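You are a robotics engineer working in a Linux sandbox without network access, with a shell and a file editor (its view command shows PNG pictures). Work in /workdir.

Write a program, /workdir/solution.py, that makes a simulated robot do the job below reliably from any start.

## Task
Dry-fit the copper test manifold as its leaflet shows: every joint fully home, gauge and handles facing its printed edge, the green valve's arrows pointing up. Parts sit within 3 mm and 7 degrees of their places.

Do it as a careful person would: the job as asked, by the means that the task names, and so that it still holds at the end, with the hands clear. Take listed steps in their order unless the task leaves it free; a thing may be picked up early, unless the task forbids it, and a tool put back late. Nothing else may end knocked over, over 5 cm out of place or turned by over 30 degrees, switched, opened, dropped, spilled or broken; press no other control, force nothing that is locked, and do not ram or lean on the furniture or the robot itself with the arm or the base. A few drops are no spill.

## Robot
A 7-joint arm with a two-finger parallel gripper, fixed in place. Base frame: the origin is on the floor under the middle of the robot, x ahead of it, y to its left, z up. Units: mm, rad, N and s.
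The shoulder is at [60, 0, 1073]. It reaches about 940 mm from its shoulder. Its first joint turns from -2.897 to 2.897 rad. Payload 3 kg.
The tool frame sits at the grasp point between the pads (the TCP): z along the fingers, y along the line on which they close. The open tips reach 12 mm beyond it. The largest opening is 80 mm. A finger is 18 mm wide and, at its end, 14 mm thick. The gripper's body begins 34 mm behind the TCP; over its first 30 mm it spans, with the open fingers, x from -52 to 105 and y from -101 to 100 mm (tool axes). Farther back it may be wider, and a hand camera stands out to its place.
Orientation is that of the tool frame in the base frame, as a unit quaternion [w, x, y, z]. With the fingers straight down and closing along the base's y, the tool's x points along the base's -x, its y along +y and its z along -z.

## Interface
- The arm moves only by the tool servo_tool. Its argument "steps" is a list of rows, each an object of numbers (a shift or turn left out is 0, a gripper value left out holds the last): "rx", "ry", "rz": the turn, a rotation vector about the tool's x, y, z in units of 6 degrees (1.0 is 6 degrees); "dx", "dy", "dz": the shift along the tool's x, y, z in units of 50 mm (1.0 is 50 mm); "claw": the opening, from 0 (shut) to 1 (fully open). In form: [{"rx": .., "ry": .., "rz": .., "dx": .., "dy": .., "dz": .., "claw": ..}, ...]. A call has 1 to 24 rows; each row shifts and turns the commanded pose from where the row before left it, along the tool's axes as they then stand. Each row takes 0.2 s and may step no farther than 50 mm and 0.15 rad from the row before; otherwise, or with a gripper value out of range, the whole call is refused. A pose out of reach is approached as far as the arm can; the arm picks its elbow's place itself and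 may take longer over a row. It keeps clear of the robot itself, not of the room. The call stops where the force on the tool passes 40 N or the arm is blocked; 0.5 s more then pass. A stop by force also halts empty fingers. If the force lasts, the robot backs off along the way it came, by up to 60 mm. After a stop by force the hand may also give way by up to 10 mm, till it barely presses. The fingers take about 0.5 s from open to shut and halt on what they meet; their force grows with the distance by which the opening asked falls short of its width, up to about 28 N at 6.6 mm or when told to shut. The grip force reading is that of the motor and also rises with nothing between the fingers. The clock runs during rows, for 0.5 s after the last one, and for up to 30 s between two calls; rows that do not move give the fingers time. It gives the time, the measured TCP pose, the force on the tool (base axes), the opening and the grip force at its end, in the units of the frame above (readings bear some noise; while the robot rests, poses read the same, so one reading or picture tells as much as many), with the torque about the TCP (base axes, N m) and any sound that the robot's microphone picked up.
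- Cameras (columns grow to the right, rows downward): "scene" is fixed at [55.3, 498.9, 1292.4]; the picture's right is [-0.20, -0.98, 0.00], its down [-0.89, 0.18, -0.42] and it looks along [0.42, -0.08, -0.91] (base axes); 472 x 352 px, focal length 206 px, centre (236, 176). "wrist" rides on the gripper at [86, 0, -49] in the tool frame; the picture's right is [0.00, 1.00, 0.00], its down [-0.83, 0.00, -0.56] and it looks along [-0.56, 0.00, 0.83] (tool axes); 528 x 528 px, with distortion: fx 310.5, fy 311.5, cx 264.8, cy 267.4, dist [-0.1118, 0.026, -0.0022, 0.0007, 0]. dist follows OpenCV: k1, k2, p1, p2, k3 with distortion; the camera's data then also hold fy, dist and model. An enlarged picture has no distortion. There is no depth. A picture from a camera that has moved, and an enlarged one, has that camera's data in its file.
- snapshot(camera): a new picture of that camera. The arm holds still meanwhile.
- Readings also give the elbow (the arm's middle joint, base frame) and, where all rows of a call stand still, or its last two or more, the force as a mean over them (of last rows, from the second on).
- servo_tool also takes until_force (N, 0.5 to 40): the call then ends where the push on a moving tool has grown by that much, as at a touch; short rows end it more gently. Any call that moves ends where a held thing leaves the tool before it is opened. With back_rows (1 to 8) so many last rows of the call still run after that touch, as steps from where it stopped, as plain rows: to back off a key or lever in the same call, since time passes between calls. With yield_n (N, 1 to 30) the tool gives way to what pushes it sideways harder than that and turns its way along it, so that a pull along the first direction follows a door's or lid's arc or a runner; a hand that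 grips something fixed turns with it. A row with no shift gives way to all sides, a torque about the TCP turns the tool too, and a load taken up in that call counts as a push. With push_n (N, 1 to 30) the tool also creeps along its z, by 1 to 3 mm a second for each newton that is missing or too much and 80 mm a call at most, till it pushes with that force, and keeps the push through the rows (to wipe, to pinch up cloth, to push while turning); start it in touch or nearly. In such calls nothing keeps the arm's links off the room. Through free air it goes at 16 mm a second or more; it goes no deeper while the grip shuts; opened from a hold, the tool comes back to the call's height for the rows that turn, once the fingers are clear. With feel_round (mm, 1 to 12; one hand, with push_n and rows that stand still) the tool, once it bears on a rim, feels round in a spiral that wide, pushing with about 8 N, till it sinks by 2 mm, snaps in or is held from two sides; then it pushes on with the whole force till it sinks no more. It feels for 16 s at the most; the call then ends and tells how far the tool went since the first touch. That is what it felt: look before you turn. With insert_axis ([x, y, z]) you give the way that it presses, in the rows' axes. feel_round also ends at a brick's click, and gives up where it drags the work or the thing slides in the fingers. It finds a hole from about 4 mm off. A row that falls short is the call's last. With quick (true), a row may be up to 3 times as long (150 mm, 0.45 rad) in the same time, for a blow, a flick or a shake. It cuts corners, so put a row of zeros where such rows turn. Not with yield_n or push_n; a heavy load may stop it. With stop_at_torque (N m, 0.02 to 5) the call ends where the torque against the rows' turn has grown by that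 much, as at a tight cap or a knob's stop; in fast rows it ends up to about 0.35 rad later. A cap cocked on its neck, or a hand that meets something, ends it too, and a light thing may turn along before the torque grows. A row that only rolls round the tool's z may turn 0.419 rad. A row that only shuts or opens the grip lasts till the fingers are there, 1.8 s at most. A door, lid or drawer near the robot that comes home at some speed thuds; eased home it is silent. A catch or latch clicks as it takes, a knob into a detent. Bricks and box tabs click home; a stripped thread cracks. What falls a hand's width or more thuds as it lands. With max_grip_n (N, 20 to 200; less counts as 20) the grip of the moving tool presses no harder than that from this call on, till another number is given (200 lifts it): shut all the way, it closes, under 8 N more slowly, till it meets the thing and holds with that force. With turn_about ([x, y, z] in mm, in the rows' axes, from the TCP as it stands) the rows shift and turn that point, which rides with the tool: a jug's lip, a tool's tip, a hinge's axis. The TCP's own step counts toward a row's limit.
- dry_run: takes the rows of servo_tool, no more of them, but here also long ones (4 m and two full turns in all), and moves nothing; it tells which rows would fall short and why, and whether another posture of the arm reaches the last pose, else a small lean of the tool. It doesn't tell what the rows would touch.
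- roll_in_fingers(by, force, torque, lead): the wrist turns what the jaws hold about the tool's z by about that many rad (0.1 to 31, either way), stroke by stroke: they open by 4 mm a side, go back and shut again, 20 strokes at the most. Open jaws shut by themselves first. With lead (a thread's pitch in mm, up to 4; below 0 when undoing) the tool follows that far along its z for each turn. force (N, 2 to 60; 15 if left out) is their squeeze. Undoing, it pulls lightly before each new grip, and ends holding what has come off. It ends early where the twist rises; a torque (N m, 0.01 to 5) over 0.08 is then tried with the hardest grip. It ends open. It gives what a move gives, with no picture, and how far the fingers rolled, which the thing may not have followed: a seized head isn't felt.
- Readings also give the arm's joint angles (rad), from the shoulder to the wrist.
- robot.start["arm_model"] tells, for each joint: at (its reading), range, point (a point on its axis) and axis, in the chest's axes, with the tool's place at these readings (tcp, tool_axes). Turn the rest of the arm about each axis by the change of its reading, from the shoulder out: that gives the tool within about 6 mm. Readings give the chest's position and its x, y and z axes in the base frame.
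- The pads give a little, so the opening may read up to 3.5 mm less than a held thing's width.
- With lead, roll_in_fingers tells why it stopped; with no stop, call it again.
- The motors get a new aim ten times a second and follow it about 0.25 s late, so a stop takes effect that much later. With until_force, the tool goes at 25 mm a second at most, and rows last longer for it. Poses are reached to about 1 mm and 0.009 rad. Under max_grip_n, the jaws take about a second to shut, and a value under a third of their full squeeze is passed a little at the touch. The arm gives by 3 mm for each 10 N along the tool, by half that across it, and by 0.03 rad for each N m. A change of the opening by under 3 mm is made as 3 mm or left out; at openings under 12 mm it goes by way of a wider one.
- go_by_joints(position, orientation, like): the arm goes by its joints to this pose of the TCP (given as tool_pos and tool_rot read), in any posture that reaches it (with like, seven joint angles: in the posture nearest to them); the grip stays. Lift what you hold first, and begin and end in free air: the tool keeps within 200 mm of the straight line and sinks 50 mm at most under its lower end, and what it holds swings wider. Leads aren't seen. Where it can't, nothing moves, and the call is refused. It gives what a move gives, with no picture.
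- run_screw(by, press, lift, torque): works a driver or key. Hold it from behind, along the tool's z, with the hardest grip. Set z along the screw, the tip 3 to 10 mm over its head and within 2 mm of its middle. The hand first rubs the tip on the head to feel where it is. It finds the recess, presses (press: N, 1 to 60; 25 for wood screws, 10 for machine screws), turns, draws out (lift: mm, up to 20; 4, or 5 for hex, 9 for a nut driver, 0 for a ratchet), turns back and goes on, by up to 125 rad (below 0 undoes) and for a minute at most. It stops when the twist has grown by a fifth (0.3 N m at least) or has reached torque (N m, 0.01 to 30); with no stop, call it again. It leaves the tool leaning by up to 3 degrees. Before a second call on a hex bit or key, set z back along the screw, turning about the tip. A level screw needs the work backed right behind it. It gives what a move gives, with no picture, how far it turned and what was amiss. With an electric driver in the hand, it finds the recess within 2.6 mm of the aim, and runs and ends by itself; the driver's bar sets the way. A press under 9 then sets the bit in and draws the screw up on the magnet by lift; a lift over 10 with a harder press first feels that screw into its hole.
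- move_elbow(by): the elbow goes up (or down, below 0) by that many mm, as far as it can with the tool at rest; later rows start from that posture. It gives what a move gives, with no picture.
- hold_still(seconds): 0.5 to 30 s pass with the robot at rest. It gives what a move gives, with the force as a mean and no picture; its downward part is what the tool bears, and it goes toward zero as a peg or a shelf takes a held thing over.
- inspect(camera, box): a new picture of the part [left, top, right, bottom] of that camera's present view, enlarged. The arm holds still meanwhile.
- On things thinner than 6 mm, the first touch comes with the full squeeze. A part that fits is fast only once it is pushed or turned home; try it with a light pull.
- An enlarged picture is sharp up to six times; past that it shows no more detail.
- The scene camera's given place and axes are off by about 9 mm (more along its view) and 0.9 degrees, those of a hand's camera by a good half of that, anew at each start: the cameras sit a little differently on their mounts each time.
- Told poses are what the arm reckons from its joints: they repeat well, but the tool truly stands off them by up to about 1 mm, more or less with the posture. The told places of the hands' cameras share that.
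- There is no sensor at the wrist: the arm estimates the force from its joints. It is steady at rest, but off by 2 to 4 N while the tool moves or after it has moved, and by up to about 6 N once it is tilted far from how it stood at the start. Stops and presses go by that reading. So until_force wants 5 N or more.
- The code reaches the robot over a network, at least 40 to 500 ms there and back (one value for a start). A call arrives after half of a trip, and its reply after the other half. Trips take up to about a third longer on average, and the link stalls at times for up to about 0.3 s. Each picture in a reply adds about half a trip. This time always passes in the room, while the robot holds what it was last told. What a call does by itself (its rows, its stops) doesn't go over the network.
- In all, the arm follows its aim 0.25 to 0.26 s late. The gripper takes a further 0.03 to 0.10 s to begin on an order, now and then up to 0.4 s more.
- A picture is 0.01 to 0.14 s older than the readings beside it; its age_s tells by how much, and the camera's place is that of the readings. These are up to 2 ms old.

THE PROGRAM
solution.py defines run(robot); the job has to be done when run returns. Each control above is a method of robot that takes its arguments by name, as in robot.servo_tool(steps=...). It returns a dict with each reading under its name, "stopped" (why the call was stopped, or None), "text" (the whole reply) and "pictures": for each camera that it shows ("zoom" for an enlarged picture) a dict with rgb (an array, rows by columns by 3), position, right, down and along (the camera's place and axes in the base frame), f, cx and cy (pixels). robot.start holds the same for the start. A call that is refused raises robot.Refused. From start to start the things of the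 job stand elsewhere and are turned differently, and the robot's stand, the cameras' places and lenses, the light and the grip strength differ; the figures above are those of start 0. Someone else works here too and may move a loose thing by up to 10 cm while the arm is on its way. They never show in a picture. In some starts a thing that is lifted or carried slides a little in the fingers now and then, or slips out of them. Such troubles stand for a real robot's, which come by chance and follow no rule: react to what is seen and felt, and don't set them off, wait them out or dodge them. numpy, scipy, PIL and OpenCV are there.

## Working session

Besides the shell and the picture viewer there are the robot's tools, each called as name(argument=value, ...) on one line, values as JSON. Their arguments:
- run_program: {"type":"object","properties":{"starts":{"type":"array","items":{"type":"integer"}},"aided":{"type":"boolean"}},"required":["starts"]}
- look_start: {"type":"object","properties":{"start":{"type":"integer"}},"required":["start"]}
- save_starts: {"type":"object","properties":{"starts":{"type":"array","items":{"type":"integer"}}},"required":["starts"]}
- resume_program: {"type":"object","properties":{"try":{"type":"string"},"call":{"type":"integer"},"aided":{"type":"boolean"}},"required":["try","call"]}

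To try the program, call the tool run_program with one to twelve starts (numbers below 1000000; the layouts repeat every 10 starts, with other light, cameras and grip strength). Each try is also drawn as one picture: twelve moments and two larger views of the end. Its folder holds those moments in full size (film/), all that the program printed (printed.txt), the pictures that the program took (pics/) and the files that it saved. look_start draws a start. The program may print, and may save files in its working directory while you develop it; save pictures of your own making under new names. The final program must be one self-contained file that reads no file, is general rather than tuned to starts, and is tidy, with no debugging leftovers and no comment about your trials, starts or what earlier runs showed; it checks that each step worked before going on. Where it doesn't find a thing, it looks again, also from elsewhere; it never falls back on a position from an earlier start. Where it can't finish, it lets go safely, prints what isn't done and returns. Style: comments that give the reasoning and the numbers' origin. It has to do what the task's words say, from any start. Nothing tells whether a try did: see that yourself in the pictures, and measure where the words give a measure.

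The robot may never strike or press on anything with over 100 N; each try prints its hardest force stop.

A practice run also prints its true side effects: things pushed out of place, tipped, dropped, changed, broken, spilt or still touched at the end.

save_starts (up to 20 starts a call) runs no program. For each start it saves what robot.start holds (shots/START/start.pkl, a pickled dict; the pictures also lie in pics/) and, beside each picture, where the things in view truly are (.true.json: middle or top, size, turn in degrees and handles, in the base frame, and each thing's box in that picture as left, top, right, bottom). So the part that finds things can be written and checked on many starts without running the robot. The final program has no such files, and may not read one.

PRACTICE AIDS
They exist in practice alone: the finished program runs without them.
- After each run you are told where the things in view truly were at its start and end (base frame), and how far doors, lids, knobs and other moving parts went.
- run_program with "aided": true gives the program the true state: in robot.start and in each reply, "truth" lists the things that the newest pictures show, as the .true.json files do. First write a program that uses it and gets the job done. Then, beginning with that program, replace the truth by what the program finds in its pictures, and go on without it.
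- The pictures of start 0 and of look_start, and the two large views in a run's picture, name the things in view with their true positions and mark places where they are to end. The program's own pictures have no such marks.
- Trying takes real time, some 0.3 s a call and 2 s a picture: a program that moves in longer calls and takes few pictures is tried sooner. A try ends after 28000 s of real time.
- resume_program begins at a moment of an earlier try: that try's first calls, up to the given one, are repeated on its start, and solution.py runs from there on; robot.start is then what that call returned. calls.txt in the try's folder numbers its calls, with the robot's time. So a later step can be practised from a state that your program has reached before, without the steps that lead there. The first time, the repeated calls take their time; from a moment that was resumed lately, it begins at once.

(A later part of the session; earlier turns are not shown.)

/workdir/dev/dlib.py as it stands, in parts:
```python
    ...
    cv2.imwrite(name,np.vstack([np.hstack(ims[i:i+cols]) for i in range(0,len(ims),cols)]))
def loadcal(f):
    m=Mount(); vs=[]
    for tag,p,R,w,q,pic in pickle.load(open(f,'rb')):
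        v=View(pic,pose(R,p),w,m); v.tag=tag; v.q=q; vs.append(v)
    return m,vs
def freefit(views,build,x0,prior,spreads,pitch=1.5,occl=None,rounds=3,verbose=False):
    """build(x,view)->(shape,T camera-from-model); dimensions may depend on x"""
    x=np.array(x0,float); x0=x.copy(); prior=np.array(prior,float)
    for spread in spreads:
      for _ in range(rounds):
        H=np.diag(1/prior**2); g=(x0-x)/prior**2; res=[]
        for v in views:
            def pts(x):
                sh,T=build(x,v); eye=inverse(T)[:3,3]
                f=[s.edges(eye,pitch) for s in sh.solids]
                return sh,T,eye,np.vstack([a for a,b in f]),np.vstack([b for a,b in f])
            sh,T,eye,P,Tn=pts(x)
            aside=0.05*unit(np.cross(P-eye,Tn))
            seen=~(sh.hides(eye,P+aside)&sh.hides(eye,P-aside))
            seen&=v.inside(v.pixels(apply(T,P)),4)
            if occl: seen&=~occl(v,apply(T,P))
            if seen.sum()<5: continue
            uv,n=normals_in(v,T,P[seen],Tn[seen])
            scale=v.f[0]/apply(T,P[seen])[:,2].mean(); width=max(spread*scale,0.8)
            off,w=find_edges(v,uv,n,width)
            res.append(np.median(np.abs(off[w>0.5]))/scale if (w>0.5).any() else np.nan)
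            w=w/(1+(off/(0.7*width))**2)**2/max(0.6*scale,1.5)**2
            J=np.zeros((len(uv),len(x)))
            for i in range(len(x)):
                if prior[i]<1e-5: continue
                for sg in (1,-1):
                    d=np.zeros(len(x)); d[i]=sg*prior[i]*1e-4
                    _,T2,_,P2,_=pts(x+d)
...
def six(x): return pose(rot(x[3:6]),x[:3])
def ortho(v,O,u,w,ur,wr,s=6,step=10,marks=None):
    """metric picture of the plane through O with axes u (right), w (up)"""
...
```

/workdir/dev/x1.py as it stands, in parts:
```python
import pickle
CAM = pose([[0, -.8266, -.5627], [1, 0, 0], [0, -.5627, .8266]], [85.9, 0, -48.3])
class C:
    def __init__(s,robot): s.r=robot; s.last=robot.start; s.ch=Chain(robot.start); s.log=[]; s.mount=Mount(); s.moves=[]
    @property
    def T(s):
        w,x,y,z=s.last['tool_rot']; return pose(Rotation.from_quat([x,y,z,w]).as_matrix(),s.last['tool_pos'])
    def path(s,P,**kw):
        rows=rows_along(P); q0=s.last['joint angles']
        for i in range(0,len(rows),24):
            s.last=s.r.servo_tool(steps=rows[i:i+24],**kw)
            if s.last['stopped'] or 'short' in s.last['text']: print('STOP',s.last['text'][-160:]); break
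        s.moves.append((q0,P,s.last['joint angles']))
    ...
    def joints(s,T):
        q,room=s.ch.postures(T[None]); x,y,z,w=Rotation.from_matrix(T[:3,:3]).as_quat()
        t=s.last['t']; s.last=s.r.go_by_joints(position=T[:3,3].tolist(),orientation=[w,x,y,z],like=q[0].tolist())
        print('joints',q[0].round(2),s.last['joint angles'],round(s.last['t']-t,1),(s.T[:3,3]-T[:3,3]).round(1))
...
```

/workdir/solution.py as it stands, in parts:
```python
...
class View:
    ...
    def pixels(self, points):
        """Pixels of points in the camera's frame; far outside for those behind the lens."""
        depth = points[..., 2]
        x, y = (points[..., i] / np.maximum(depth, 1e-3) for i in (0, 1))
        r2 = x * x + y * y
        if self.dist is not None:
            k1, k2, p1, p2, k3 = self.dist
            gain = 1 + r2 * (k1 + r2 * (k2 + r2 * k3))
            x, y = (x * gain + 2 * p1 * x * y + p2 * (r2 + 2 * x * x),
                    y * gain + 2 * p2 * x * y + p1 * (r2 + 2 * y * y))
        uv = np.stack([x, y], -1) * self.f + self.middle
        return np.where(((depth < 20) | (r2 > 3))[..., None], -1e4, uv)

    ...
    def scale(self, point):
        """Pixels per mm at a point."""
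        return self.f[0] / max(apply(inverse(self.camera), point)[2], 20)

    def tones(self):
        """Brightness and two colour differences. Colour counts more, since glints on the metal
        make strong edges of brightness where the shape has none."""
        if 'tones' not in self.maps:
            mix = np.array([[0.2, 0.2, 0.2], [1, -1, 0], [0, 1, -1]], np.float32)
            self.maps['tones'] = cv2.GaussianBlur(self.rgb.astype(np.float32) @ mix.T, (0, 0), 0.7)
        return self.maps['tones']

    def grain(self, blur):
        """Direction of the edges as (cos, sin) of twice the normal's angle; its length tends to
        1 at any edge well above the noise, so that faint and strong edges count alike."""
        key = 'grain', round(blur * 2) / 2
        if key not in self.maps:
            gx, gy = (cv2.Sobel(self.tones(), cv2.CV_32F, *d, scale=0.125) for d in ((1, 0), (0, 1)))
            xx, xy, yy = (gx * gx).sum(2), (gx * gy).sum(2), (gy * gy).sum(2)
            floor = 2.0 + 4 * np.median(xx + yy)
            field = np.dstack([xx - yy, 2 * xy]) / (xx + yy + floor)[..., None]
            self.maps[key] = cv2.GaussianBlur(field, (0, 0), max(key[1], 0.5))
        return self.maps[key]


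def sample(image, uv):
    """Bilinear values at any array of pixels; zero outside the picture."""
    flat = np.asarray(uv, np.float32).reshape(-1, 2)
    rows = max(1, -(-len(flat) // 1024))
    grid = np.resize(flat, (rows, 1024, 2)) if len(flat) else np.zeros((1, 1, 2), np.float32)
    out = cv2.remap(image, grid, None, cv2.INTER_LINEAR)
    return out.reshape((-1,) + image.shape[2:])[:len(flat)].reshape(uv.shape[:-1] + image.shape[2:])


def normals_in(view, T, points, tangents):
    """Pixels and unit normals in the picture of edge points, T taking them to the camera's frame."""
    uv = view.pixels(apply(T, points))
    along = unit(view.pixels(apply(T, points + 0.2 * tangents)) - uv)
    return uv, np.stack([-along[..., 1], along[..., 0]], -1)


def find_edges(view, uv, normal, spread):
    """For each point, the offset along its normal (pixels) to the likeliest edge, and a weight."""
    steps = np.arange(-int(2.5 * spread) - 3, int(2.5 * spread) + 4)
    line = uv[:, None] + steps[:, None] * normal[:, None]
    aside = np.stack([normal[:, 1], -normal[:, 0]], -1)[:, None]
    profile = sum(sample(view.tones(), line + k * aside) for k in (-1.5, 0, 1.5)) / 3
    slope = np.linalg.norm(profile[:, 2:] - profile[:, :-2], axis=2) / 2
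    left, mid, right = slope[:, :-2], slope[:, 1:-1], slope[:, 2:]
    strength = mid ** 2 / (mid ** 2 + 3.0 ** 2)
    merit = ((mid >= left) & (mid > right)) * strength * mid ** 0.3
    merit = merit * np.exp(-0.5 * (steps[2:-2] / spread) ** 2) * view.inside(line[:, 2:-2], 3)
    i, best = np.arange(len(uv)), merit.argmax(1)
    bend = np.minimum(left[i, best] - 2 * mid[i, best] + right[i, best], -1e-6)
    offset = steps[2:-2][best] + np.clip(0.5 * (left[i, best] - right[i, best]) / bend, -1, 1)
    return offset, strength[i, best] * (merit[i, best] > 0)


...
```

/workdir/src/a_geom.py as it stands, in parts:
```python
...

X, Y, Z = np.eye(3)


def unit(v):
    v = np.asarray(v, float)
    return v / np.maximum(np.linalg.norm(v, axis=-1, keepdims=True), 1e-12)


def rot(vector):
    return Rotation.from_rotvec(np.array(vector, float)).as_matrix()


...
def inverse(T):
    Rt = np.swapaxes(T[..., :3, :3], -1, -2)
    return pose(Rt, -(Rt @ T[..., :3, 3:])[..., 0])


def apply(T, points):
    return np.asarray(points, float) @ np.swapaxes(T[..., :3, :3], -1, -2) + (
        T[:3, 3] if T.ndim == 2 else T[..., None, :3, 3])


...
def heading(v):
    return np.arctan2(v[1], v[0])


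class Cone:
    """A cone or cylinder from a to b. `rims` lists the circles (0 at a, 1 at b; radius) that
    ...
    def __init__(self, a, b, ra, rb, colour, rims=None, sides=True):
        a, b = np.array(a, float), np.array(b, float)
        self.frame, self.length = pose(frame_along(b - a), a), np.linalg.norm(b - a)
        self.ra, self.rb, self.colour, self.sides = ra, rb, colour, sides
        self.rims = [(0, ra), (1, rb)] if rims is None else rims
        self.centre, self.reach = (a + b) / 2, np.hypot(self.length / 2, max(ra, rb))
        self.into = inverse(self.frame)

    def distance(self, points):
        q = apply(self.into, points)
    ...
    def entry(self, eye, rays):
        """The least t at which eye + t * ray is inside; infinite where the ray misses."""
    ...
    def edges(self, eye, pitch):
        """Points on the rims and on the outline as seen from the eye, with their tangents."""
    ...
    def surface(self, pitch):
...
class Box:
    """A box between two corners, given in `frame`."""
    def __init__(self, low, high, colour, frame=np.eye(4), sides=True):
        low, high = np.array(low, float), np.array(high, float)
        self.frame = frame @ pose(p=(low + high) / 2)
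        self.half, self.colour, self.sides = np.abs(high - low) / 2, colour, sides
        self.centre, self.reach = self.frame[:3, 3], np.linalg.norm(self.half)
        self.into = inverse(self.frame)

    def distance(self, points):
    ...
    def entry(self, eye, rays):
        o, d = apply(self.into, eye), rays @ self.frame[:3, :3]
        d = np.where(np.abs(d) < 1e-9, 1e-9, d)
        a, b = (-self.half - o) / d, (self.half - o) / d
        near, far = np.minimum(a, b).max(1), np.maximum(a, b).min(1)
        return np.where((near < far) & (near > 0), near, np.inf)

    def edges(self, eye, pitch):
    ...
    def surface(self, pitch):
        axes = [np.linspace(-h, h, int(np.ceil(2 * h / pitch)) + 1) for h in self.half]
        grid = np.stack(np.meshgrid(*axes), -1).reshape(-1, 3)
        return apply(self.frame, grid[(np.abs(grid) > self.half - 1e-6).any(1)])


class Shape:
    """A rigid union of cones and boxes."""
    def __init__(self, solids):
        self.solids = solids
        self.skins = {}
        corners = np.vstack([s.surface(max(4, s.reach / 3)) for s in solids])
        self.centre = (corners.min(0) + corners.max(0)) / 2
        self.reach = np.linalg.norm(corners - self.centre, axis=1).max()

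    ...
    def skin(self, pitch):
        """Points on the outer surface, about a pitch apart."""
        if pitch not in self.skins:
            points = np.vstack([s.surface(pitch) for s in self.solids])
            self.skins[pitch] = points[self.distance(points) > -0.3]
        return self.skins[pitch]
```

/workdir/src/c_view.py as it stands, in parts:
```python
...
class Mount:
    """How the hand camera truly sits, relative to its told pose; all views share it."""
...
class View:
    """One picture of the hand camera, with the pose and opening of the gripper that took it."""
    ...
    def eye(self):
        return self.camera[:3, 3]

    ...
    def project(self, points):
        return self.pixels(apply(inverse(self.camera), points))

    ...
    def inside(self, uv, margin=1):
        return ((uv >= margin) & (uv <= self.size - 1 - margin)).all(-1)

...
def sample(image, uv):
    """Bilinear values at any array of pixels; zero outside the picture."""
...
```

View /workdir/view/m.png

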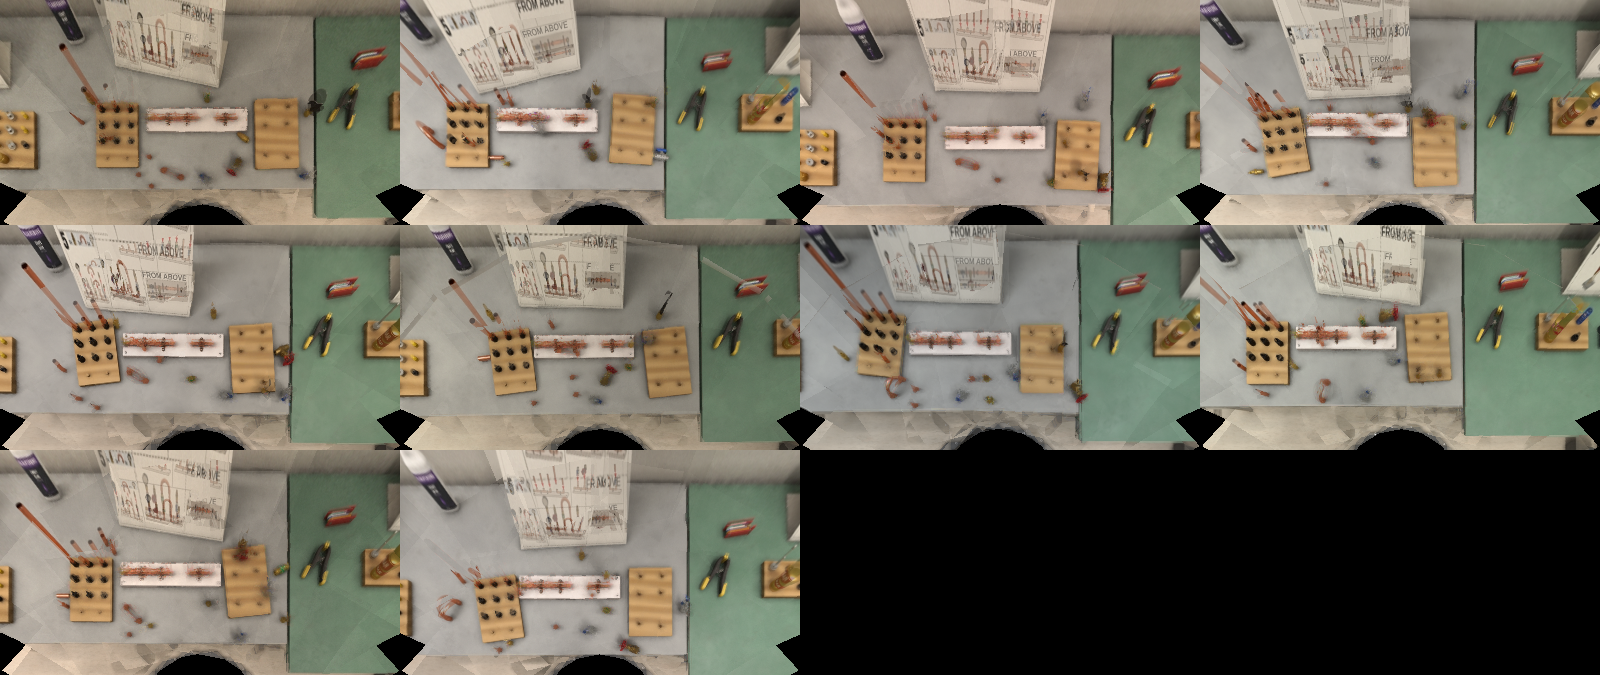

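```bash
cd /workdir; python - <<'EOF'
import sys; sys.path.insert(0,'dev')
from dlib import *
def ch(c): return np.round([np.log(c[0]/c[1]),np.log(c[2]/c[1])],3).tolist(),int(c[1])
m,vs=loadcal('runs/009_start12/cal.pkl')
for v in vs:
    if v.dist is None: continue
    out=[]
    for P in ([440,-100,730],[420,220,730],[440,-280,748],[460,360,748]):
        P=np.array(P)+np.stack(np.meshgrid(np.arange(-10,11,2),np.arange(-10,11,2),[0]),-1).reshape(-1,3)
        uv=v.project(P); out.append(ch(np.median(sample(v.rgb,uv),0)) if v.inside(uv).all() else None)
    print(out, ch(v.rgb.reshape(-1,3).mean(0)))
for f in ('runs/006_start2/cal.pkl',):
  m,vs=loadcal(f)
  for v in vs[5:15]:
    P=np.array([530,40,749])+np.stack(np.meshgrid(np.arange(-5,6,2),np.arange(-10,11,2),[0]),-1).reshape(-1,3)
    uv=v.project(P); print(v.tag,ch(np.median(sample(v.rgb,uv),0)) if v.inside(uv).all() else None, ch(v.rgb.reshape(-1,3).mean(0)))
for n in (21,28,34,40,46,52,59,65):
    im=cv2.imread(f'runs/004_start2/pics/0{n}_zoom.png')[:,:,::-1].reshape(-1,3).astype(float)+1
    l=np.log(im[:,[0,2]]/im[:,1:2]); g=(np.abs(l).max(1)<0.15)&(im[:,1]>70)
    print(n,np.median(l[g],0).round(3).tolist(),int(np.median(im[g,1])),ch(im.mean(0)))
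EOF
```

```text
[([0.059, -0.056], 148), None, ([0.288, -0.43], 126), None] ([0.078, -0.146], 137)
[([0.06, -0.057], 163), None, ([0.284, -0.409], 131), None] ([0.081, -0.125], 142)
[([0.06, -0.05], 163), ([0.054, -0.057], 179), ([0.29, -0.422], 125), None] ([0.1, -0.104], 151)
[([0.059, -0.055], 149), ([0.056, -0.053], 173), None, ([0.288, -0.427], 141)] ([0.104, -0.095], 144)
[None, ([0.06, -0.052], 178), None, ([0.286, -0.423], 145)] ([0.107, -0.1], 148)
[None, ([0.06, -0.053], 195), None, ([0.291, -0.431], 160)] ([0.112, -0.115], 164)
[None, ([0.066, -0.051], 162), None, ([0.302, -0.397], 125)] ([0.112, -0.111], 143)
[([0.063, -0.053], 154), ([0.061, -0.051], 160), None, ([0.277, -0.383], 135)] ([0.105, -0.098], 142)
[([0.062, -0.051], 141), ([0.058, -0.054], 151), None, ([0.28, -0.402], 130)] ([0.109, -0.099], 131)
[([0.06, -0.05], 163), ([0.06, -0.05], 163), ([0.298, -0.414], 121), None] ([0.104, -0.101], 145)
[([0.058, -0.056], 166), None, ([0.271, -0.394], 135), None] ([0.077, -0.128], 141)
[([0.062, -0.047], 173), None, ([0.266, -0.374], 141), None] ([0.052, -0.152], 154)
wide ([0.058, -0.015], 201) ([0.05, -0.03], 141)
man ([0.058, -0.015], 200) ([0.07, -0.035], 144)
wide ([0.054, -0.01], 198) ([0.052, -0.036], 129)
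man ([0.054, -0.015], 199) ([0.082, -0.046], 141)
wide ([0.06, -0.016], 187) ([0.046, -0.03], 141)
man ([0.055, -0.019], 185) ([0.059, -0.026], 141)
wide ([0.06, -0.016], 194) ([0.048, -0.038], 138)
man ([0.059, -0.016], 188) ([0.073, -0.036], 137)
wide ([0.06, -0.017], 179) ([0.041, -0.042], 128)
man ([0.058, -0.017], 183) ([0.069, -0.035], 125)
21 [0.015, -0.017] 133 ([0.147, -0.226], 116)
28 [0.028, -0.024] 127 ([0.039, -0.036], 124)
34 [0.016, -0.016] 126 ([0.066, -0.037], 111)
40 [0.016, -0.014] 132 ([0.123, -0.185], 119)
46 [0.016, -0.024] 122 ([0.122, -0.305], 85)
52 [0.023, -0.024] 123 ([0.086, -0.254], 89)
59 [0.023, -0.024] 117 ([0.118, -0.184], 81)
65 [0.027, -0.023] 120 ([0.034, -0.192], 94)
```

```bash
cd /workdir; cat >> dev/dlib.py <<'EOF'
def loadpic(f,m):
    j=json.load(open(f+'.json')); j['rgb']=cv2.imread(f+'.png')[:,:,::-1].copy(); return j
EOF
python - <<'EOF'
import sys; sys.path.insert(0,'dev')
from dlib import *
m=Mount(); m.error=six(pickle.load(open('dev/cal_x.pkl','rb'))[2])
V=lambda n: View(loadpic(f'runs/004_start2/pics/0{n}_zoom',m),np.eye(4),80,m)
def side(v,P,ur,wr,s=6,u=None):
    P=np.array(P,float); 
    d=P+Z*25-v.eye; print('elev',np.degrees(np.arcsin(-unit(d)[2])).round(1),'head',np.degrees(heading(d)).round(0),'dist',np.linalg.norm(d).round(0))
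    u=unit(np.cross(d,Z)) if u is None else u
    return ortho(v,P,u,Z,ur,wr,s,5)
_,v8=loadcal('runs/008_start2/cal.pkl')
for v in v8: v.mount=m
h=rot(Z*np.radians(94))@-Y
ims=[side(V(21),[539,-257,747.3],(-20,20),(-8,62),7),side(V(34),np.array([632,-172,729.3])-9*h,(-40,20),(-8,66),7,-h),side(V(40),[381,-203,729.3],(-20,20),(-12,66),7),side(v8[6],[440,-121,729.3],(-18,18),(-8,58),7),side(v8[7],[440,-121,729.3],(-18,18),(-8,58),7)]
H=max(i.shape[0] for i in ims); a=np.hstack([np.pad(i,((H-i.shape[0],0),(0,0),(0,0))) for i in ims])
g=rot(Z*np.radians(-22)); w=rot(Z*np.radians(-88))
ims=[side(V(52),[420,-317,747.3],(-32,32),(-6,86),6,g@X),side(v8[9],[420,-317,747.3],(-20,20),(-16,92),5,g@Y),side(V(65),np.array([383,-408,729.3])+w@Y*21,(-22,68),(-6,64),6,w@-Y),side(V(59),np.array([383,-408,729.3])-w@Y*33,(-32,32),(-6,64),6,w@X)]
H=max(i.shape[0] for i in ims); b=np.hstack([np.pad(i,((H-i.shape[0],0),(0,0),(0,0))) for i in ims])
W=max(a.shape[1],b.shape[1]); cv2.imwrite('view/m.png',np.vstack([np.pad(i,((0,0),(0,W-i.shape[1]),(0,0))) for i in (a,b)]))
EOF
```

```text
elev 26.8 head -23.0 dist 256.0
elev 28.3 head -59.0 dist 256.0
elev 52.6 head -67.0 dist 286.0
elev 23.6 head -60.0 dist 168.0
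elev 60.4 head -21.0 dist 307.0
elev 29.8 head -92.0 dist 264.0
elev 48.1 head -22.0 dist 120.0
elev 27.2 head -85.0 dist 259.0
elev 30.7 head -20.0 dist 232.0
```

View /workdir/view/m.png

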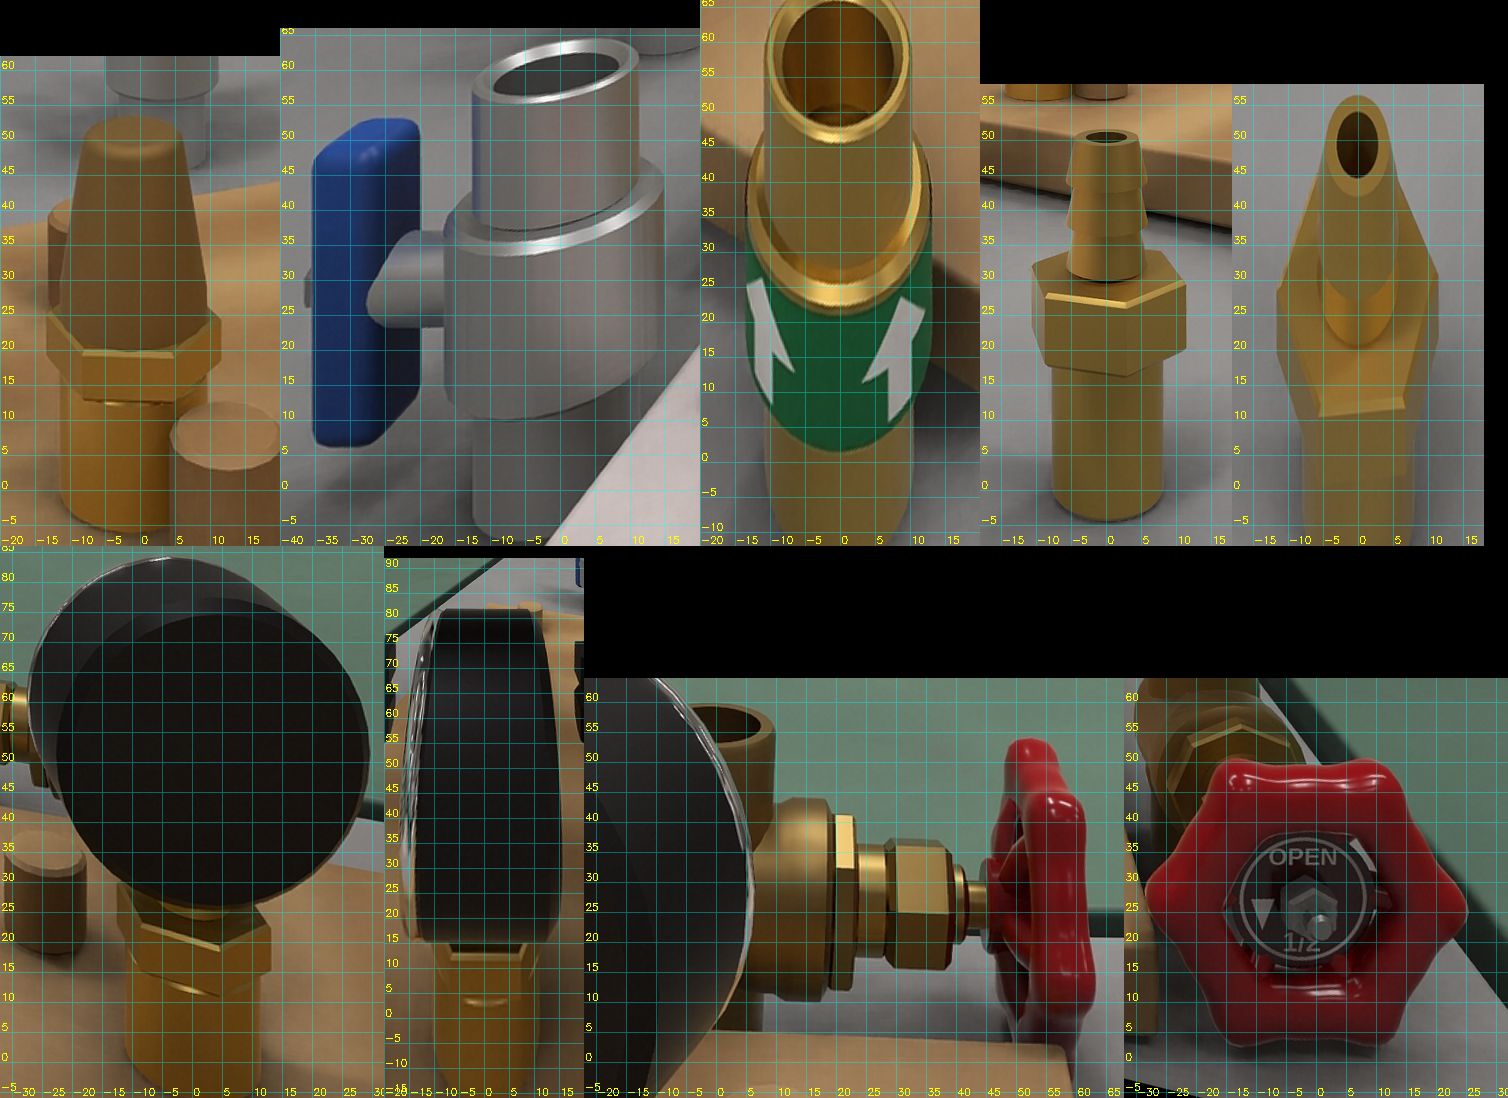

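```bash
cd /workdir; cat > src/b_models.py <<'EOF'


# ----------------------------------------------------------------------------- models
# Sizes were measured on the things themselves, in pictures rectified to a millimetre grid.
# A part's frame has its origin at the foot of its axis, z up as it is fitted, and its handle
# or face toward -y.

GREY, COPPER, BRASS, BLUE, RED, GREEN, BLACK, WOOD, PAPER, ANY = range(10)
JOINT = 18.0        # how deep every pipe goes into its socket


def round_z(z0, z1, r, colour, x=0.0, y=0.0, r1=None, **more):
    return Cone((x, y, z0), (x, y, z1), r, r if r1 is None else r1, colour, **more)


def round_y(y0, y1, r, colour, z, **more):
    return Cone((0, y0, z), (0, y1, z), r, r, colour, **more)


def socket(mouth, floor, colour, r=10.5, x=0.0):
    """A socket shows two circles at its mouth, the outside and the 16 mm bore."""
    return round_z(mouth, floor, r, colour, x, rims=[(0, r), (0, 8.1)])


NUT = dict(rims=[], sides=False)    # a hexagon's outline depends on how it's turned


class Site:
    """A place to grip: the pads close on the point `at` along `across` (None: from any side of
    the line `axis`), `width` apart. `cost` ranks it against the part's other places."""

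    def __init__(self, at, width, cost=0.0, across=None, axis=Z):
        self.at, self.width, self.cost = np.array(at, float), width, cost
        self.across, self.axis = across, unit(axis)


class Kind:
    """One kind of thing. `mark` is the colour to seek it by; `spins` says that a turn about its
    axis makes no difference; `twin` is the half turn after which it looks and works the same."""

    def __init__(self, name, solids, mark, sites=(), spins=False, twin=None, slouch=0.0):
        self.name, self.shape, self.mark, self.sites, self.spins = name, Shape(solids), mark, sites, spins
        self.height = self.shape.skin(3)[:, 2].max()
        self.same = [np.eye(4)] + ([] if twin is None else [self.flip(twin)])
        self.standing = rot(X * slouch)     # how it stands on a flat top

    def flip(self, axis):
        middle = Z * self.height / 2
        return pose(rot(np.pi * axis), middle - rot(np.pi * axis) @ middle)


def riser(name, length):
    tube = round_z(0, length, 7.95, COPPER, rims=[(0, 7.95), (1, 7.95), (0, 7.0), (1, 7.0)])
    along = sorted({12.0, 19.0, length / 2, length - 19.0, length - 12.0})
    sites = [Site(Z * z, 16, 0.0 if min(z, length - z) < 20 else 0.3) for z in along]
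    sites += [Site(Z * length / 2, length, 1.5, across=Z)] if length < 70 else []
    return Kind(name, [tube], COPPER, sites, spins=True, twin=Y)


def bend_solids():
    turn = np.linspace(0, np.pi, 11)
    spine = np.column_stack([37.5 * np.cos(turn), 0 * turn, 20.5 + 37.5 * np.sin(turn)])
    tube = [Cone(a - 0.1 * (b - a), b + 0.1 * (b - a), 8, 8, COPPER, rims=[])
            for a, b in zip(spine, spine[1:])]
    return tube + [socket(0, 19, COPPER, 10, x) for x in (-37.5, 37.5)]


def wheel_solids():
    turn = np.arange(7) * np.pi / 3
    corners = np.column_stack([20 * np.cos(turn), 0 * turn - 53.5, 28 + 20 * np.sin(turn)])
    rim = [Cone(a - 0.1 * (b - a), b + 0.1 * (b - a), 4.8, 4.8, RED, rims=[])
           for a, b in zip(corners, corners[1:])]
    return rim + [socket(0, 20, BRASS), socket(56, 36, BRASS), round_z(20, 36, 13, BRASS, **NUT),
                  round_y(0, -19, 14, BRASS, 28, rims=[]), round_y(-19, -24, 12.5, BRASS, 28, **NUT),
                  round_y(-24, -40, 9.5, BRASS, 28, **NUT), round_y(-40, -49, 3.5, BRASS, 28, **NUT),
                  round_y(-49, -58, 16, ANY, 28, **NUT)]


SHORT, MEDIUM, LONG = riser('short riser', 50), riser('medium riser', 75), riser('long riser', 147)
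COCK = Kind('ball cock', [
    socket(0, 18, GREY), socket(60, 42, GREY), round_z(18, 42, 14, GREY),
    round_y(-13, -24, 6, GREY, 30, rims=[]), Box((-5, -32, 9), (5, -24, 51), BLUE)], BLUE,
    [Site(Z * 53, 21), Site(Z * 7, 21), Site(Z * 30, 28, 0.2), Site((0, -9, 30), 46, 0.8, across=Y),
     Site((0, -9, 36), 46, 0.8, across=Y), Site((0, -9, 24), 46, 0.8, across=Y),
     Site(Z * 30, 60, 2.0, across=Z)], twin=Y)
WHEEL = Kind('wheel valve', wheel_solids(), RED,
             [Site(Z * 50, 21), Site(Z * 6, 21), Site((0, -11, 28), 28, 0.4, axis=Y),
              Site(Z * 28, 56, 2.0, across=Z)], twin=Y, slouch=0.055)
CHECK = Kind('check valve', [
    socket(0, 18, BRASS), socket(58, 40, BRASS), round_z(18, 20.5, 13, BRASS, rims=[(0, 13)]),
    round_z(20.5, 37.5, 13, GREEN), round_z(37.5, 40, 13, BRASS, rims=[(1, 13)])], GREEN,
    [Site(Z * 51, 21), Site(Z * 7, 21), Site(Z * 29, 26, 0.1), Site(Z * 29, 58, 2.0, across=Z)], spins=True)
TAIL = Kind('hose tail', [
    round_z(0, 21, 7.9, BRASS, rims=[(0, 7.9)]), round_z(21, 31, 10.8, BRASS, **NUT),
    round_z(31, 50, 5.4, BRASS, rims=[(1, 4.7), (1, 3.0)])], BRASS,
    [Site(Z * 29, 23), Site(Z * 26, 23, 0.2), Site(Z * 25, 50, 2.0, across=Z)], spins=True)
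SILENCER = Kind('silencer', [
    socket(0, 18, BRASS), round_z(18, 25, 11.8, BRASS, **NUT),
    round_z(25, 50.5, 10.3, BRASS, r1=6.3, rims=[(1, 5.8)])], BRASS,
    [Site(Z * 22, 25), Site(Z * 33, 20, 1.0), Site(Z * 25, 51, 2.0, across=Z)], spins=True)
GAUGE = Kind('gauge', [
    socket(0, 18, BRASS), round_z(18, 25, 11.8, BRASS, **NUT), round_z(25, 31, 7, BRASS, **NUT),
    round_y(-9, 10.8, 25, BLACK, 55), round_y(-11, -9, 24.5, GREY, 55, rims=[(0, 23)], sides=False)], BLACK,
    [Site(Z * 62, 22, across=Y), Site(Z * 55, 22, 0.1, across=Y), Site(Z * 55, 50, 0.6, axis=Y),
     Site(Z * 21, 24, 1.2, across=X)])
BEND = Kind('return bend', bend_solids(), COPPER,
            [Site(Z * 58, 16, axis=X)]
            + [Site((37.5 * np.cos(t), 0, 20.5 + 37.5 * np.sin(t)), 16, 0.6, axis=(-np.sin(t), 0, np.cos(t)))
               for t in np.radians([50, 130])]
            + [Site((x, 0, 12), 20, 0.8) for x in (-37.5, 37.5)], twin=Z)

# The manifold's frame lies on the bench under the middle socket: x runs from the capped end,
# and the printed edge is at -y.
SOCKETS = (-150.0, -75.0, 0.0, 75.0, 150.0)
MANIFOLD = Kind('manifold', [
    Box((-199.9, -44.8, 0), (199.9, 44.8, 18.4), GREY),
    Cone((-185, 0, 31), (0, 0, 31), 8.3, 8.3, COPPER, rims=[]),
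    Cone((75, 0, 31), (150, 0, 31), 8.3, 8.3, COPPER, rims=[]),
    Cone((-202, 0, 31), (-184, 0, 31), 10, 10, BRASS, **NUT)]
    + [socket(60.2, 28, COPPER, 10, x) for x in SOCKETS]
    + [Cone((x - 18.5, 0, 31), (x + 18.5, 0, 31), 9.8, 9.8, COPPER, rims=[]) for x in SOCKETS[:2]]
    + [Box((x - 7, -y, 18), (x + 7, y, z), ANY, sides=False)
       for x in (-112.5, -37.5, 112.5) for y, z in ((10, 42), (27, 24))]
    + [round_z(18, 21.5, 4.3, ANY, x, y, rims=[(0.3, 4.3)], sides=False)
       for x in (-188, 188) for y in (-33, 33)], COPPER)


def fingers(opening, pad=0.0):
    """The two fingers in the tool's frame, in slices, since they spread toward the palm."""
    return [Box((-x - pad, side * (opening / 2 - pad), z0 - pad), (x + pad, side * (opening / 2 + y + pad), z1 + pad), ANY)
            for side in (1, -1)
            for x, y, z0, z1 in ((9, 14.5, -10, 12), (10.5, 20, -20, -10), (10.5, 26.5, -36, -20))]


# The rest of the hand in the tool's frame: palm, motor box, camera, its bracket, wrist flange.
PALM = [Box((-22, -103, -55), (22, 110, -34), ANY), Box((-32, -103, -105), (32, 110, -55), ANY),
        Box((-52, -26, -100), (-30, 26, -42), ANY), Box((68, -19, -76), (106, 19, -34), ANY),
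        Box((20, -9, -105), (80, 9, -55), ANY), round_z(-210, -105, 46, ANY),
        Box((-30, -90, -170), (30, 0, -105), ANY)]
EOF
cat > src/c_view.py <<'EOF'


# ----------------------------------------------------------------------------- pictures

def told_pose(picture):
    axes = np.column_stack([picture[k] for k in ('right', 'down', 'along')])
    return pose(Rotation.from_matrix(axes).as_matrix(), picture['position'])


def ramp(value, zero, one):
    return np.clip((value - zero) / (one - zero), 0, 1)


class Camera:
    """What all pictures of the hand camera share."""

    def __init__(self, in_tool):
        self.in_tool = in_tool      # its told pose in the tool's frame
        self.error = np.eye(4)      # its true pose, seen from the told one
        self.cast = np.zeros(2)     # the tint that it gives the grey bench

    def take(self, picture, opening):
        """The picture as a View, with the lens's distortion taken out and the fingers masked."""
        rgb, usable = picture['rgb'], np.ones(picture['rgb'].shape[:2], np.uint8)
        K = np.array([[picture['f'], 0, picture['cx'] - 0.5],
                      [0, picture.get('fy', picture['f']), picture['cy'] - 0.5], [0, 0, 1]])
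        if picture.get('dist') is not None:
            border = len(rgb) // 20     # room for the edges, which barrel distortion drew in
            lens, K = K, K + [[0, 0, border], [0, 0, border], [0, 0, 0]]
            size = tuple(int(n) + 2 * border for n in rgb.shape[1::-1])
            maps = cv2.initUndistortRectifyMap(lens, np.array(picture['dist'], float), None, K, size, cv2.CV_32FC1)
            rgb = cv2.remap(rgb, *maps, cv2.INTER_CUBIC, borderMode=cv2.BORDER_REPLICATE)
            usable = cv2.remap(usable, *maps, cv2.INTER_NEAREST)
        return View(self, rgb, K, told_pose(picture), usable, opening)


class View:
    """A pinhole picture with the pose and opening of the gripper that took it."""

    def __init__(self, camera, rgb, K, told, usable, opening):
        self.camera, self.rgb, self.K, self.told = camera, rgb, K, told
        self.usable, self.opening = usable, opening
        self.tool = told @ inverse(camera.in_tool)
        self.size = np.array(rgb.shape[1::-1])

    @property
    def pose(self):
        return self.told @ self.camera.error

    @property
    def eye(self):
        return self.pose[:3, 3]

    @property
    def matrix(self):
        return self.K @ inverse(self.pose)[:3]

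    def pixels(self, points):
        """Pixels of points in the camera's frame; far outside for those behind the lens."""
        uvw = points @ self.K.T
        return np.where(uvw[..., 2:] < 20, -1e4, uvw[..., :2] / np.maximum(uvw[..., 2:], 20))

    def project(self, points):
        return self.pixels(apply(inverse(self.pose), points))

    def rays(self, uv):
        """Directions in the base frame through these pixels, each one unit deep."""
        return np.column_stack([uv, np.ones(len(uv))]) @ (self.pose[:3, :3] @ np.linalg.inv(self.K)).T

    def inside(self, uv, margin=1):
        return ((uv >= margin) & (uv <= self.size - 1 - margin)).all(-1)

    def scale(self, point):
        """Pixels per mm at a point."""
        return self.K[0, 0] / max(apply(inverse(self.pose), point)[2], 20)

    def clear(self, pad=1.5):
        """Where the picture shows the room: inside the lens's field and beside the fingers."""
        mask, into = self.usable.copy(), inverse(self.camera.in_tool @ self.camera.error)
        for box in fingers(self.opening, pad):
            uv = self.pixels(apply(into, box.surface(100)))
            cv2.fillConvexPoly(mask, cv2.convexHull(np.clip(uv, -9e3, 9e3).astype(np.int32)), 0)
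        return mask

    def sees(self, points):
        return sample(self.clear(), self.project(points)) > 0

    def around(self, point, radius, scale):
        """The part of the picture within the radius of a point, at so many pixels per mm."""
        own, middle = self.scale(point), self.project(point)
        low = np.clip(middle - 1.15 * radius * own, 0, self.size - 8).astype(int)
        high = np.clip(middle + 1.15 * radius * own, low + 8, self.size).astype(int)
        size = np.maximum(np.round((high - low) * scale / own), 8).astype(int)
        gain, window = size / (high - low), np.s_[low[1]:high[1], low[0]:high[0]]
        rgb = cv2.resize(self.rgb[window], tuple(size), interpolation=cv2.INTER_AREA if scale < own else cv2.INTER_CUBIC)
        usable = cv2.resize(self.usable[window], tuple(size), interpolation=cv2.INTER_NEAREST)
        move = np.eye(3)
        move[:2] = np.column_stack([np.diag(gain), (0.5 - low) * gain - 0.5])
        return View(self.camera, rgb, move @ self.K, self.told, usable, self.opening)

    def tint(self):
        """Red and blue against green, as logarithms: these don't change with light or shadow.
        The offset keeps the noise of dark pixels small."""
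        level = np.log(self.rgb + np.float32(8))
        return level[..., [0, 2]] - level[..., 1:2] - np.float32(self.camera.cast)

    def colours(self):
        """How well each pixel fits each colour, from 0 to 1. Hue tells the materials apart; blur
        against the bench only lowers the strength, so that may be low unless wood is close."""
        tint = self.tint()
        strength, hue = cv2.cartToPolar(*cv2.split(tint), angleInDegrees=True)
        light = self.rgb.max(2).astype(np.float32)

        def band(low, high, soft):
            return ramp(np.abs((hue - (low + high) / 2 + 180) % 360 - 180), (high - low) / 2 + soft, (high - low) / 2)

        fits = np.zeros((ANY + 1,) + light.shape, np.float32)
        fits[GREY] = ramp(strength, 0.22, 0.12) * ramp(light, 40, 70)
        fits[COPPER] = band(-44, -20, 7) * ramp(strength, 0.15, 0.3)
        fits[BRASS] = np.maximum(band(-90, -58, 6) * ramp(strength, 0.55, 0.7),
                                 band(-90, -69, 5) * ramp(strength, 0.2, 0.35))
        fits[BLUE] = band(110, 150, 15) * ramp(strength, 0.15, 0.35)
        fits[RED] = band(-8, 20, 8) * ramp(strength, 0.3, 0.6)
        fits[GREEN] = band(-190, -125, 15) * ramp(strength, 0.5, 0.75)
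        fits[BLACK] = ramp(light, 75, 50) * ramp(strength, 0.45, 0.3)
        fits[WOOD] = band(-63, -52, 6) * ramp(strength, 0.2, 0.3) * ramp(strength, 0.7, 0.55)
        fits[PAPER] = band(-100, -55, 15) * ramp(strength, 0.02, 0.04) * ramp(strength, 0.14, 0.1)
        return fits

    def tones(self):
        """Brightness and two colour differences. Colour counts more, since glints on the metal
        make strong edges of brightness where the shape has none."""
        mix = np.array([[0.2, 0.2, 0.2], [1, -1, 0], [0, 1, -1]], np.float32)
        return cv2.GaussianBlur(self.rgb.astype(np.float32) @ mix.T, (0, 0), 0.7)

    def grain(self):
        """Direction of the edges as (cos, sin) of twice the normal's angle; its length tends to
        1 at any edge well above the noise, so that faint and strong edges count alike."""
        tones = self.tones()
        gx, gy = (cv2.Sobel(tones, cv2.CV_32F, *d, scale=0.125) for d in ((1, 0), (0, 1)))
        xx, xy, yy = (gx * gx).sum(2), (gx * gy).sum(2), (gy * gy).sum(2)
        return np.stack([xx - yy, 2 * xy]) / (xx + yy + 3 + 4 * np.median(xx + yy))

    def render(self, things):
        """The depth and colour of the nearest of these things at each pixel."""
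        step = 1 if self.size.max() < 250 else 2
        depth = np.full(-(-self.size[::-1] // step), np.inf, np.float32)
        colour = np.full(depth.shape, -1, np.int8)
        for thing in things:
            T = inverse(thing.pose)
            eye, camera = apply(T, self.eye), inverse(T @ self.pose)
            for solid in thing.kind.shape.solids:
                uv = self.pixels(apply(camera, solid.corners)) / step
                if (uv[:, 0] < -4e3).all():
                    continue
                low, high = np.maximum(uv.min(0), 0).astype(int), np.minimum(uv.max(0) + 2, depth.shape[::-1]).astype(int)
                if (uv[:, 0] < -4e3).any():
                    low, high = (0, 0), depth.shape[::-1]
                if high[0] > low[0] and high[1] > low[1]:
                    window = np.s_[low[1]:high[1], low[0]:high[0]]
                    v, u = np.mgrid[window]
                    rays = self.rays(np.column_stack([u.ravel(), v.ravel()]) * step + (step - 1) / 2)
                    t = solid.entry(eye, rays @ T[:3, :3].T).reshape(u.shape)
                    colour[window][t < depth[window]] = solid.colour
                    depth[window] = np.minimum(depth[window], t)
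        return [m.repeat(step, 0).repeat(step, 1)[:self.size[1], :self.size[0]] for m in (depth, colour)]


def sample(image, uv):
    """Bilinear values at any array of pixels; zero outside the picture."""
    flat = np.asarray(uv, np.float32).reshape(-1, 2)
    rows = max(1, -(-len(flat) // 1024))
    grid = np.resize(flat, (rows, 1024, 2)) if len(flat) else np.zeros((1, 1, 2), np.float32)
    out = cv2.remap(image, grid, None, cv2.INTER_LINEAR)
    return out.reshape((-1,) + image.shape[2:])[:len(flat)].reshape(uv.shape[:-1] + image.shape[2:])


class Sight:
    """Model edges to be laid on one view's edges: place(x) takes the model to the camera's
    frame, and outline(x) gives its visible edge points and their tangents."""

    def __init__(self, view, outline, place):
        self.view, self.outline, self.place, self.tones = view, outline, place, view.tones()

    def nearest_edges(self, uv, normal, spread):
        """For each point, the offset along its normal (pixels) to the likeliest edge, and a weight."""
        steps = np.arange(-int(2.5 * spread) - 3, int(2.5 * spread) + 4)
        line = uv[:, None] + steps[:, None] * normal[:, None]
        aside = np.stack([normal[:, 1], -normal[:, 0]], -1)[:, None]
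        profile = sum(sample(self.tones, line + k * aside) for k in (-1.5, 0, 1.5)) / 3
        slope = np.linalg.norm(profile[:, 2:] - profile[:, :-2], axis=2) / 2
        left, mid, right = slope[:, :-2], slope[:, 1:-1], slope[:, 2:]
        strength = mid ** 2 / (mid ** 2 + 2.5 ** 2)
        merit = ((mid >= left) & (mid > right)) * strength * mid ** 0.3
        merit = merit * np.exp(-0.5 * (steps[2:-2] / spread) ** 2) * self.view.inside(line[:, 2:-2], 3)
        i, best = np.arange(len(uv)), merit.argmax(1)
        bend = np.minimum(left[i, best] - 2 * mid[i, best] + right[i, best], -1e-6)
        offset = steps[2:-2][best] + np.clip(0.5 * (left[i, best] - right[i, best]) / bend, -1, 1)
        return offset, strength[i, best] * (merit[i, best] > 0)


def align(sights, start, prior, spreads):
    """Moves the numbers `start` till model edges lie on the pictures' edges. `prior` is how far
    each number may be off, and `spreads` the distances (mm) within which edges are sought, from
    wide to narrow. Gives the numbers, their standard errors and the share of edges that is met."""
    x, prior = np.array(start, float), np.array(prior, float)
    for spread in spreads:
        outlines = [sight.outline(x) for sight in sights]
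        for _ in range(3):
            weights, push = np.diag(1 / prior ** 2), (start - x) / prior ** 2
            met = total = 0
            for sight, (points, tangents) in zip(sights, outlines):
                if len(points) < 5:
                    continue
                view, T = sight.view, sight.place(x)
                uv = view.pixels(apply(T, points))
                along = unit(view.pixels(apply(T, points + 0.2 * tangents)) - uv)
                normal = np.column_stack([-along[:, 1], along[:, 0]])
                scale = view.K[0, 0] / max(apply(T, points)[:, 2].mean(), 20)
                width = max(spread * scale, 0.8)
                offset, weight = sight.nearest_edges(uv, normal, width)
                met += np.sum(weight * (np.abs(offset) < max(0.5 * scale, 1.0)))
                total += len(points)
                # Neighbouring points err together, so each counts as good to 0.6 mm only.
                weight = weight / (1 + (offset / (0.7 * width)) ** 2) ** 2 / max(0.6 * scale, 1.5) ** 2
                J = np.column_stack([
                    np.sum((view.pixels(apply(sight.place(x + step), points)) - uv) * normal, 1) / step.sum()
                    for step in np.diag(prior * 1e-3)])
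                J[np.abs(J).max(1) > 1e4] = 0
                weights += J.T @ (J * weight[:, None])
                push += J.T @ (weight * offset)
            covariance = np.linalg.inv(weights)
            x += covariance @ push
    return x, np.sqrt(np.diag(covariance)), met / max(total, 1)


def nudge(x):
    """Six numbers as a small motion: a shift and a turn."""
    return pose(rot(x[3:6]), x[:3])
EOF
python - <<'EOF'
import re
s=open('/workdir/src/a_geom.py').read()
s=s.replace("""        self.centre, self.reach = (a + b) / 2, np.hypot(self.length / 2, max(ra, rb))
        self.into = inverse(self.frame)
""","""        self.into = inverse(self.frame)
        self.corners = apply(self.frame, CUBE * [max(ra, rb), max(ra, rb), self.length / 2] + Z * self.length / 2)
""")
s=s.replace("""        self.centre, self.reach = self.frame[:3, 3], np.linalg.norm(self.half)
        self.into = inverse(self.frame)
""","""        self.into, self.corners = inverse(self.frame), apply(self.frame, CUBE * self.half)
""")
s=s.replace("X, Y, Z = np.eye(3)\n","X, Y, Z = np.eye(3)\nCUBE = np.array([[x, y, z] for x in (-1, 1) for y in (-1, 1) for z in (-1, 1)], float)\n")
s=s.replace("corners = np.vstack([s.surface(max(4, s.reach / 3)) for s in solids])","corners = np.vstack([s.corners for s in solids])")
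open('/workdir/src/a_geom.py','w').write(s)
s=open('/workdir/src/c_view.py').read()
s=s.replace("box.surface(100)","box.corners")
open('/workdir/src/c_view.py','w').write(s)
s=open('/workdir/dev/dlib.py').read()
a=s.index("def loadcal"); b=s.index("def freefit")
s=s[:a]+'''CAM = pose([[0, -.8266, -.5627], [1, 0, 0], [0, -.5627, .8266]], [85.9, 0, -48.3])
def loadcal(f,cam=None):
    cam=cam or Camera(CAM); vs=[]
    for tag,p,R,w,q,pic in pickle.load(open(f,'rb')):
        v=cam.take(pic,w); v.tag=tag; v.q=q; v.wide=pic.get('dist') is not None; vs.append(v)
    return cam,vs
'''+s[b:]
s=s.replace("uv,n=normals_in(v,T,P[seen],Tn[seen])","uv=v.pixels(apply(T,P[seen])); al=unit(v.pixels(apply(T,P[seen]+0.2*Tn[seen]))-uv); n=np.column_stack([-al[:,1],al[:,0]])")
s=s.replace("v.f[0]","v.K[0,0]").replace("find_edges(v,uv,n,width)","Sight(v,None,None).nearest_edges(uv,n,width)")
open('/workdir/dev/dlib.py','w').write(s)
EOF
python - <<'EOF'
import sys; sys.path.insert(0,'/workdir/dev')
from dlib import *
PAL=np.array([[128,128,128],[0,110,255],[0,255,255],[255,0,0],[0,0,255],[0,255,0],[90,0,90],[40,90,130],[255,255,255],[0,0,0]],np.float32)
ims=[]
for s,k in ((12,3),(13,9),(16,4)):
    cam,vs=loadcal(f'/workdir/runs/009_start{s}/cal.pkl')
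    t=np.vstack([v.tint()[::4,::4].reshape(-1,2) for v in vs if v.wide]); H,e0,e1=np.histogram2d(t[:,0],t[:,1],60,[[-.15,.15]]*2); H=ndimage.gaussian_filter(H,1.5); i,j=np.unravel_index(H.argmax(),H.shape); cam.cast=np.array([e0[i],e1[j]])+.0025; print(cam.cast.round(3).tolist())
    v=vs[k]; f=v.colours(); f[GREY]*=1-f[PAPER]
    ims+=[v.rgb[:,:,::-1]*v.clear()[...,None]//2+v.rgb[:,:,::-1]//2,(PAL[f.argmax(0)]*f.max(0)[...,None]).astype(np.uint8)]
grid([cv2.resize(i,(528,528),interpolation=cv2.INTER_AREA) for i in ims[0::2]+ims[1::2]],3,'/workdir/view/m.png',True)
EOF
```

```text
[0.058, -0.052]
[0.023, -0.037]
[-0.007, -0.012]
```

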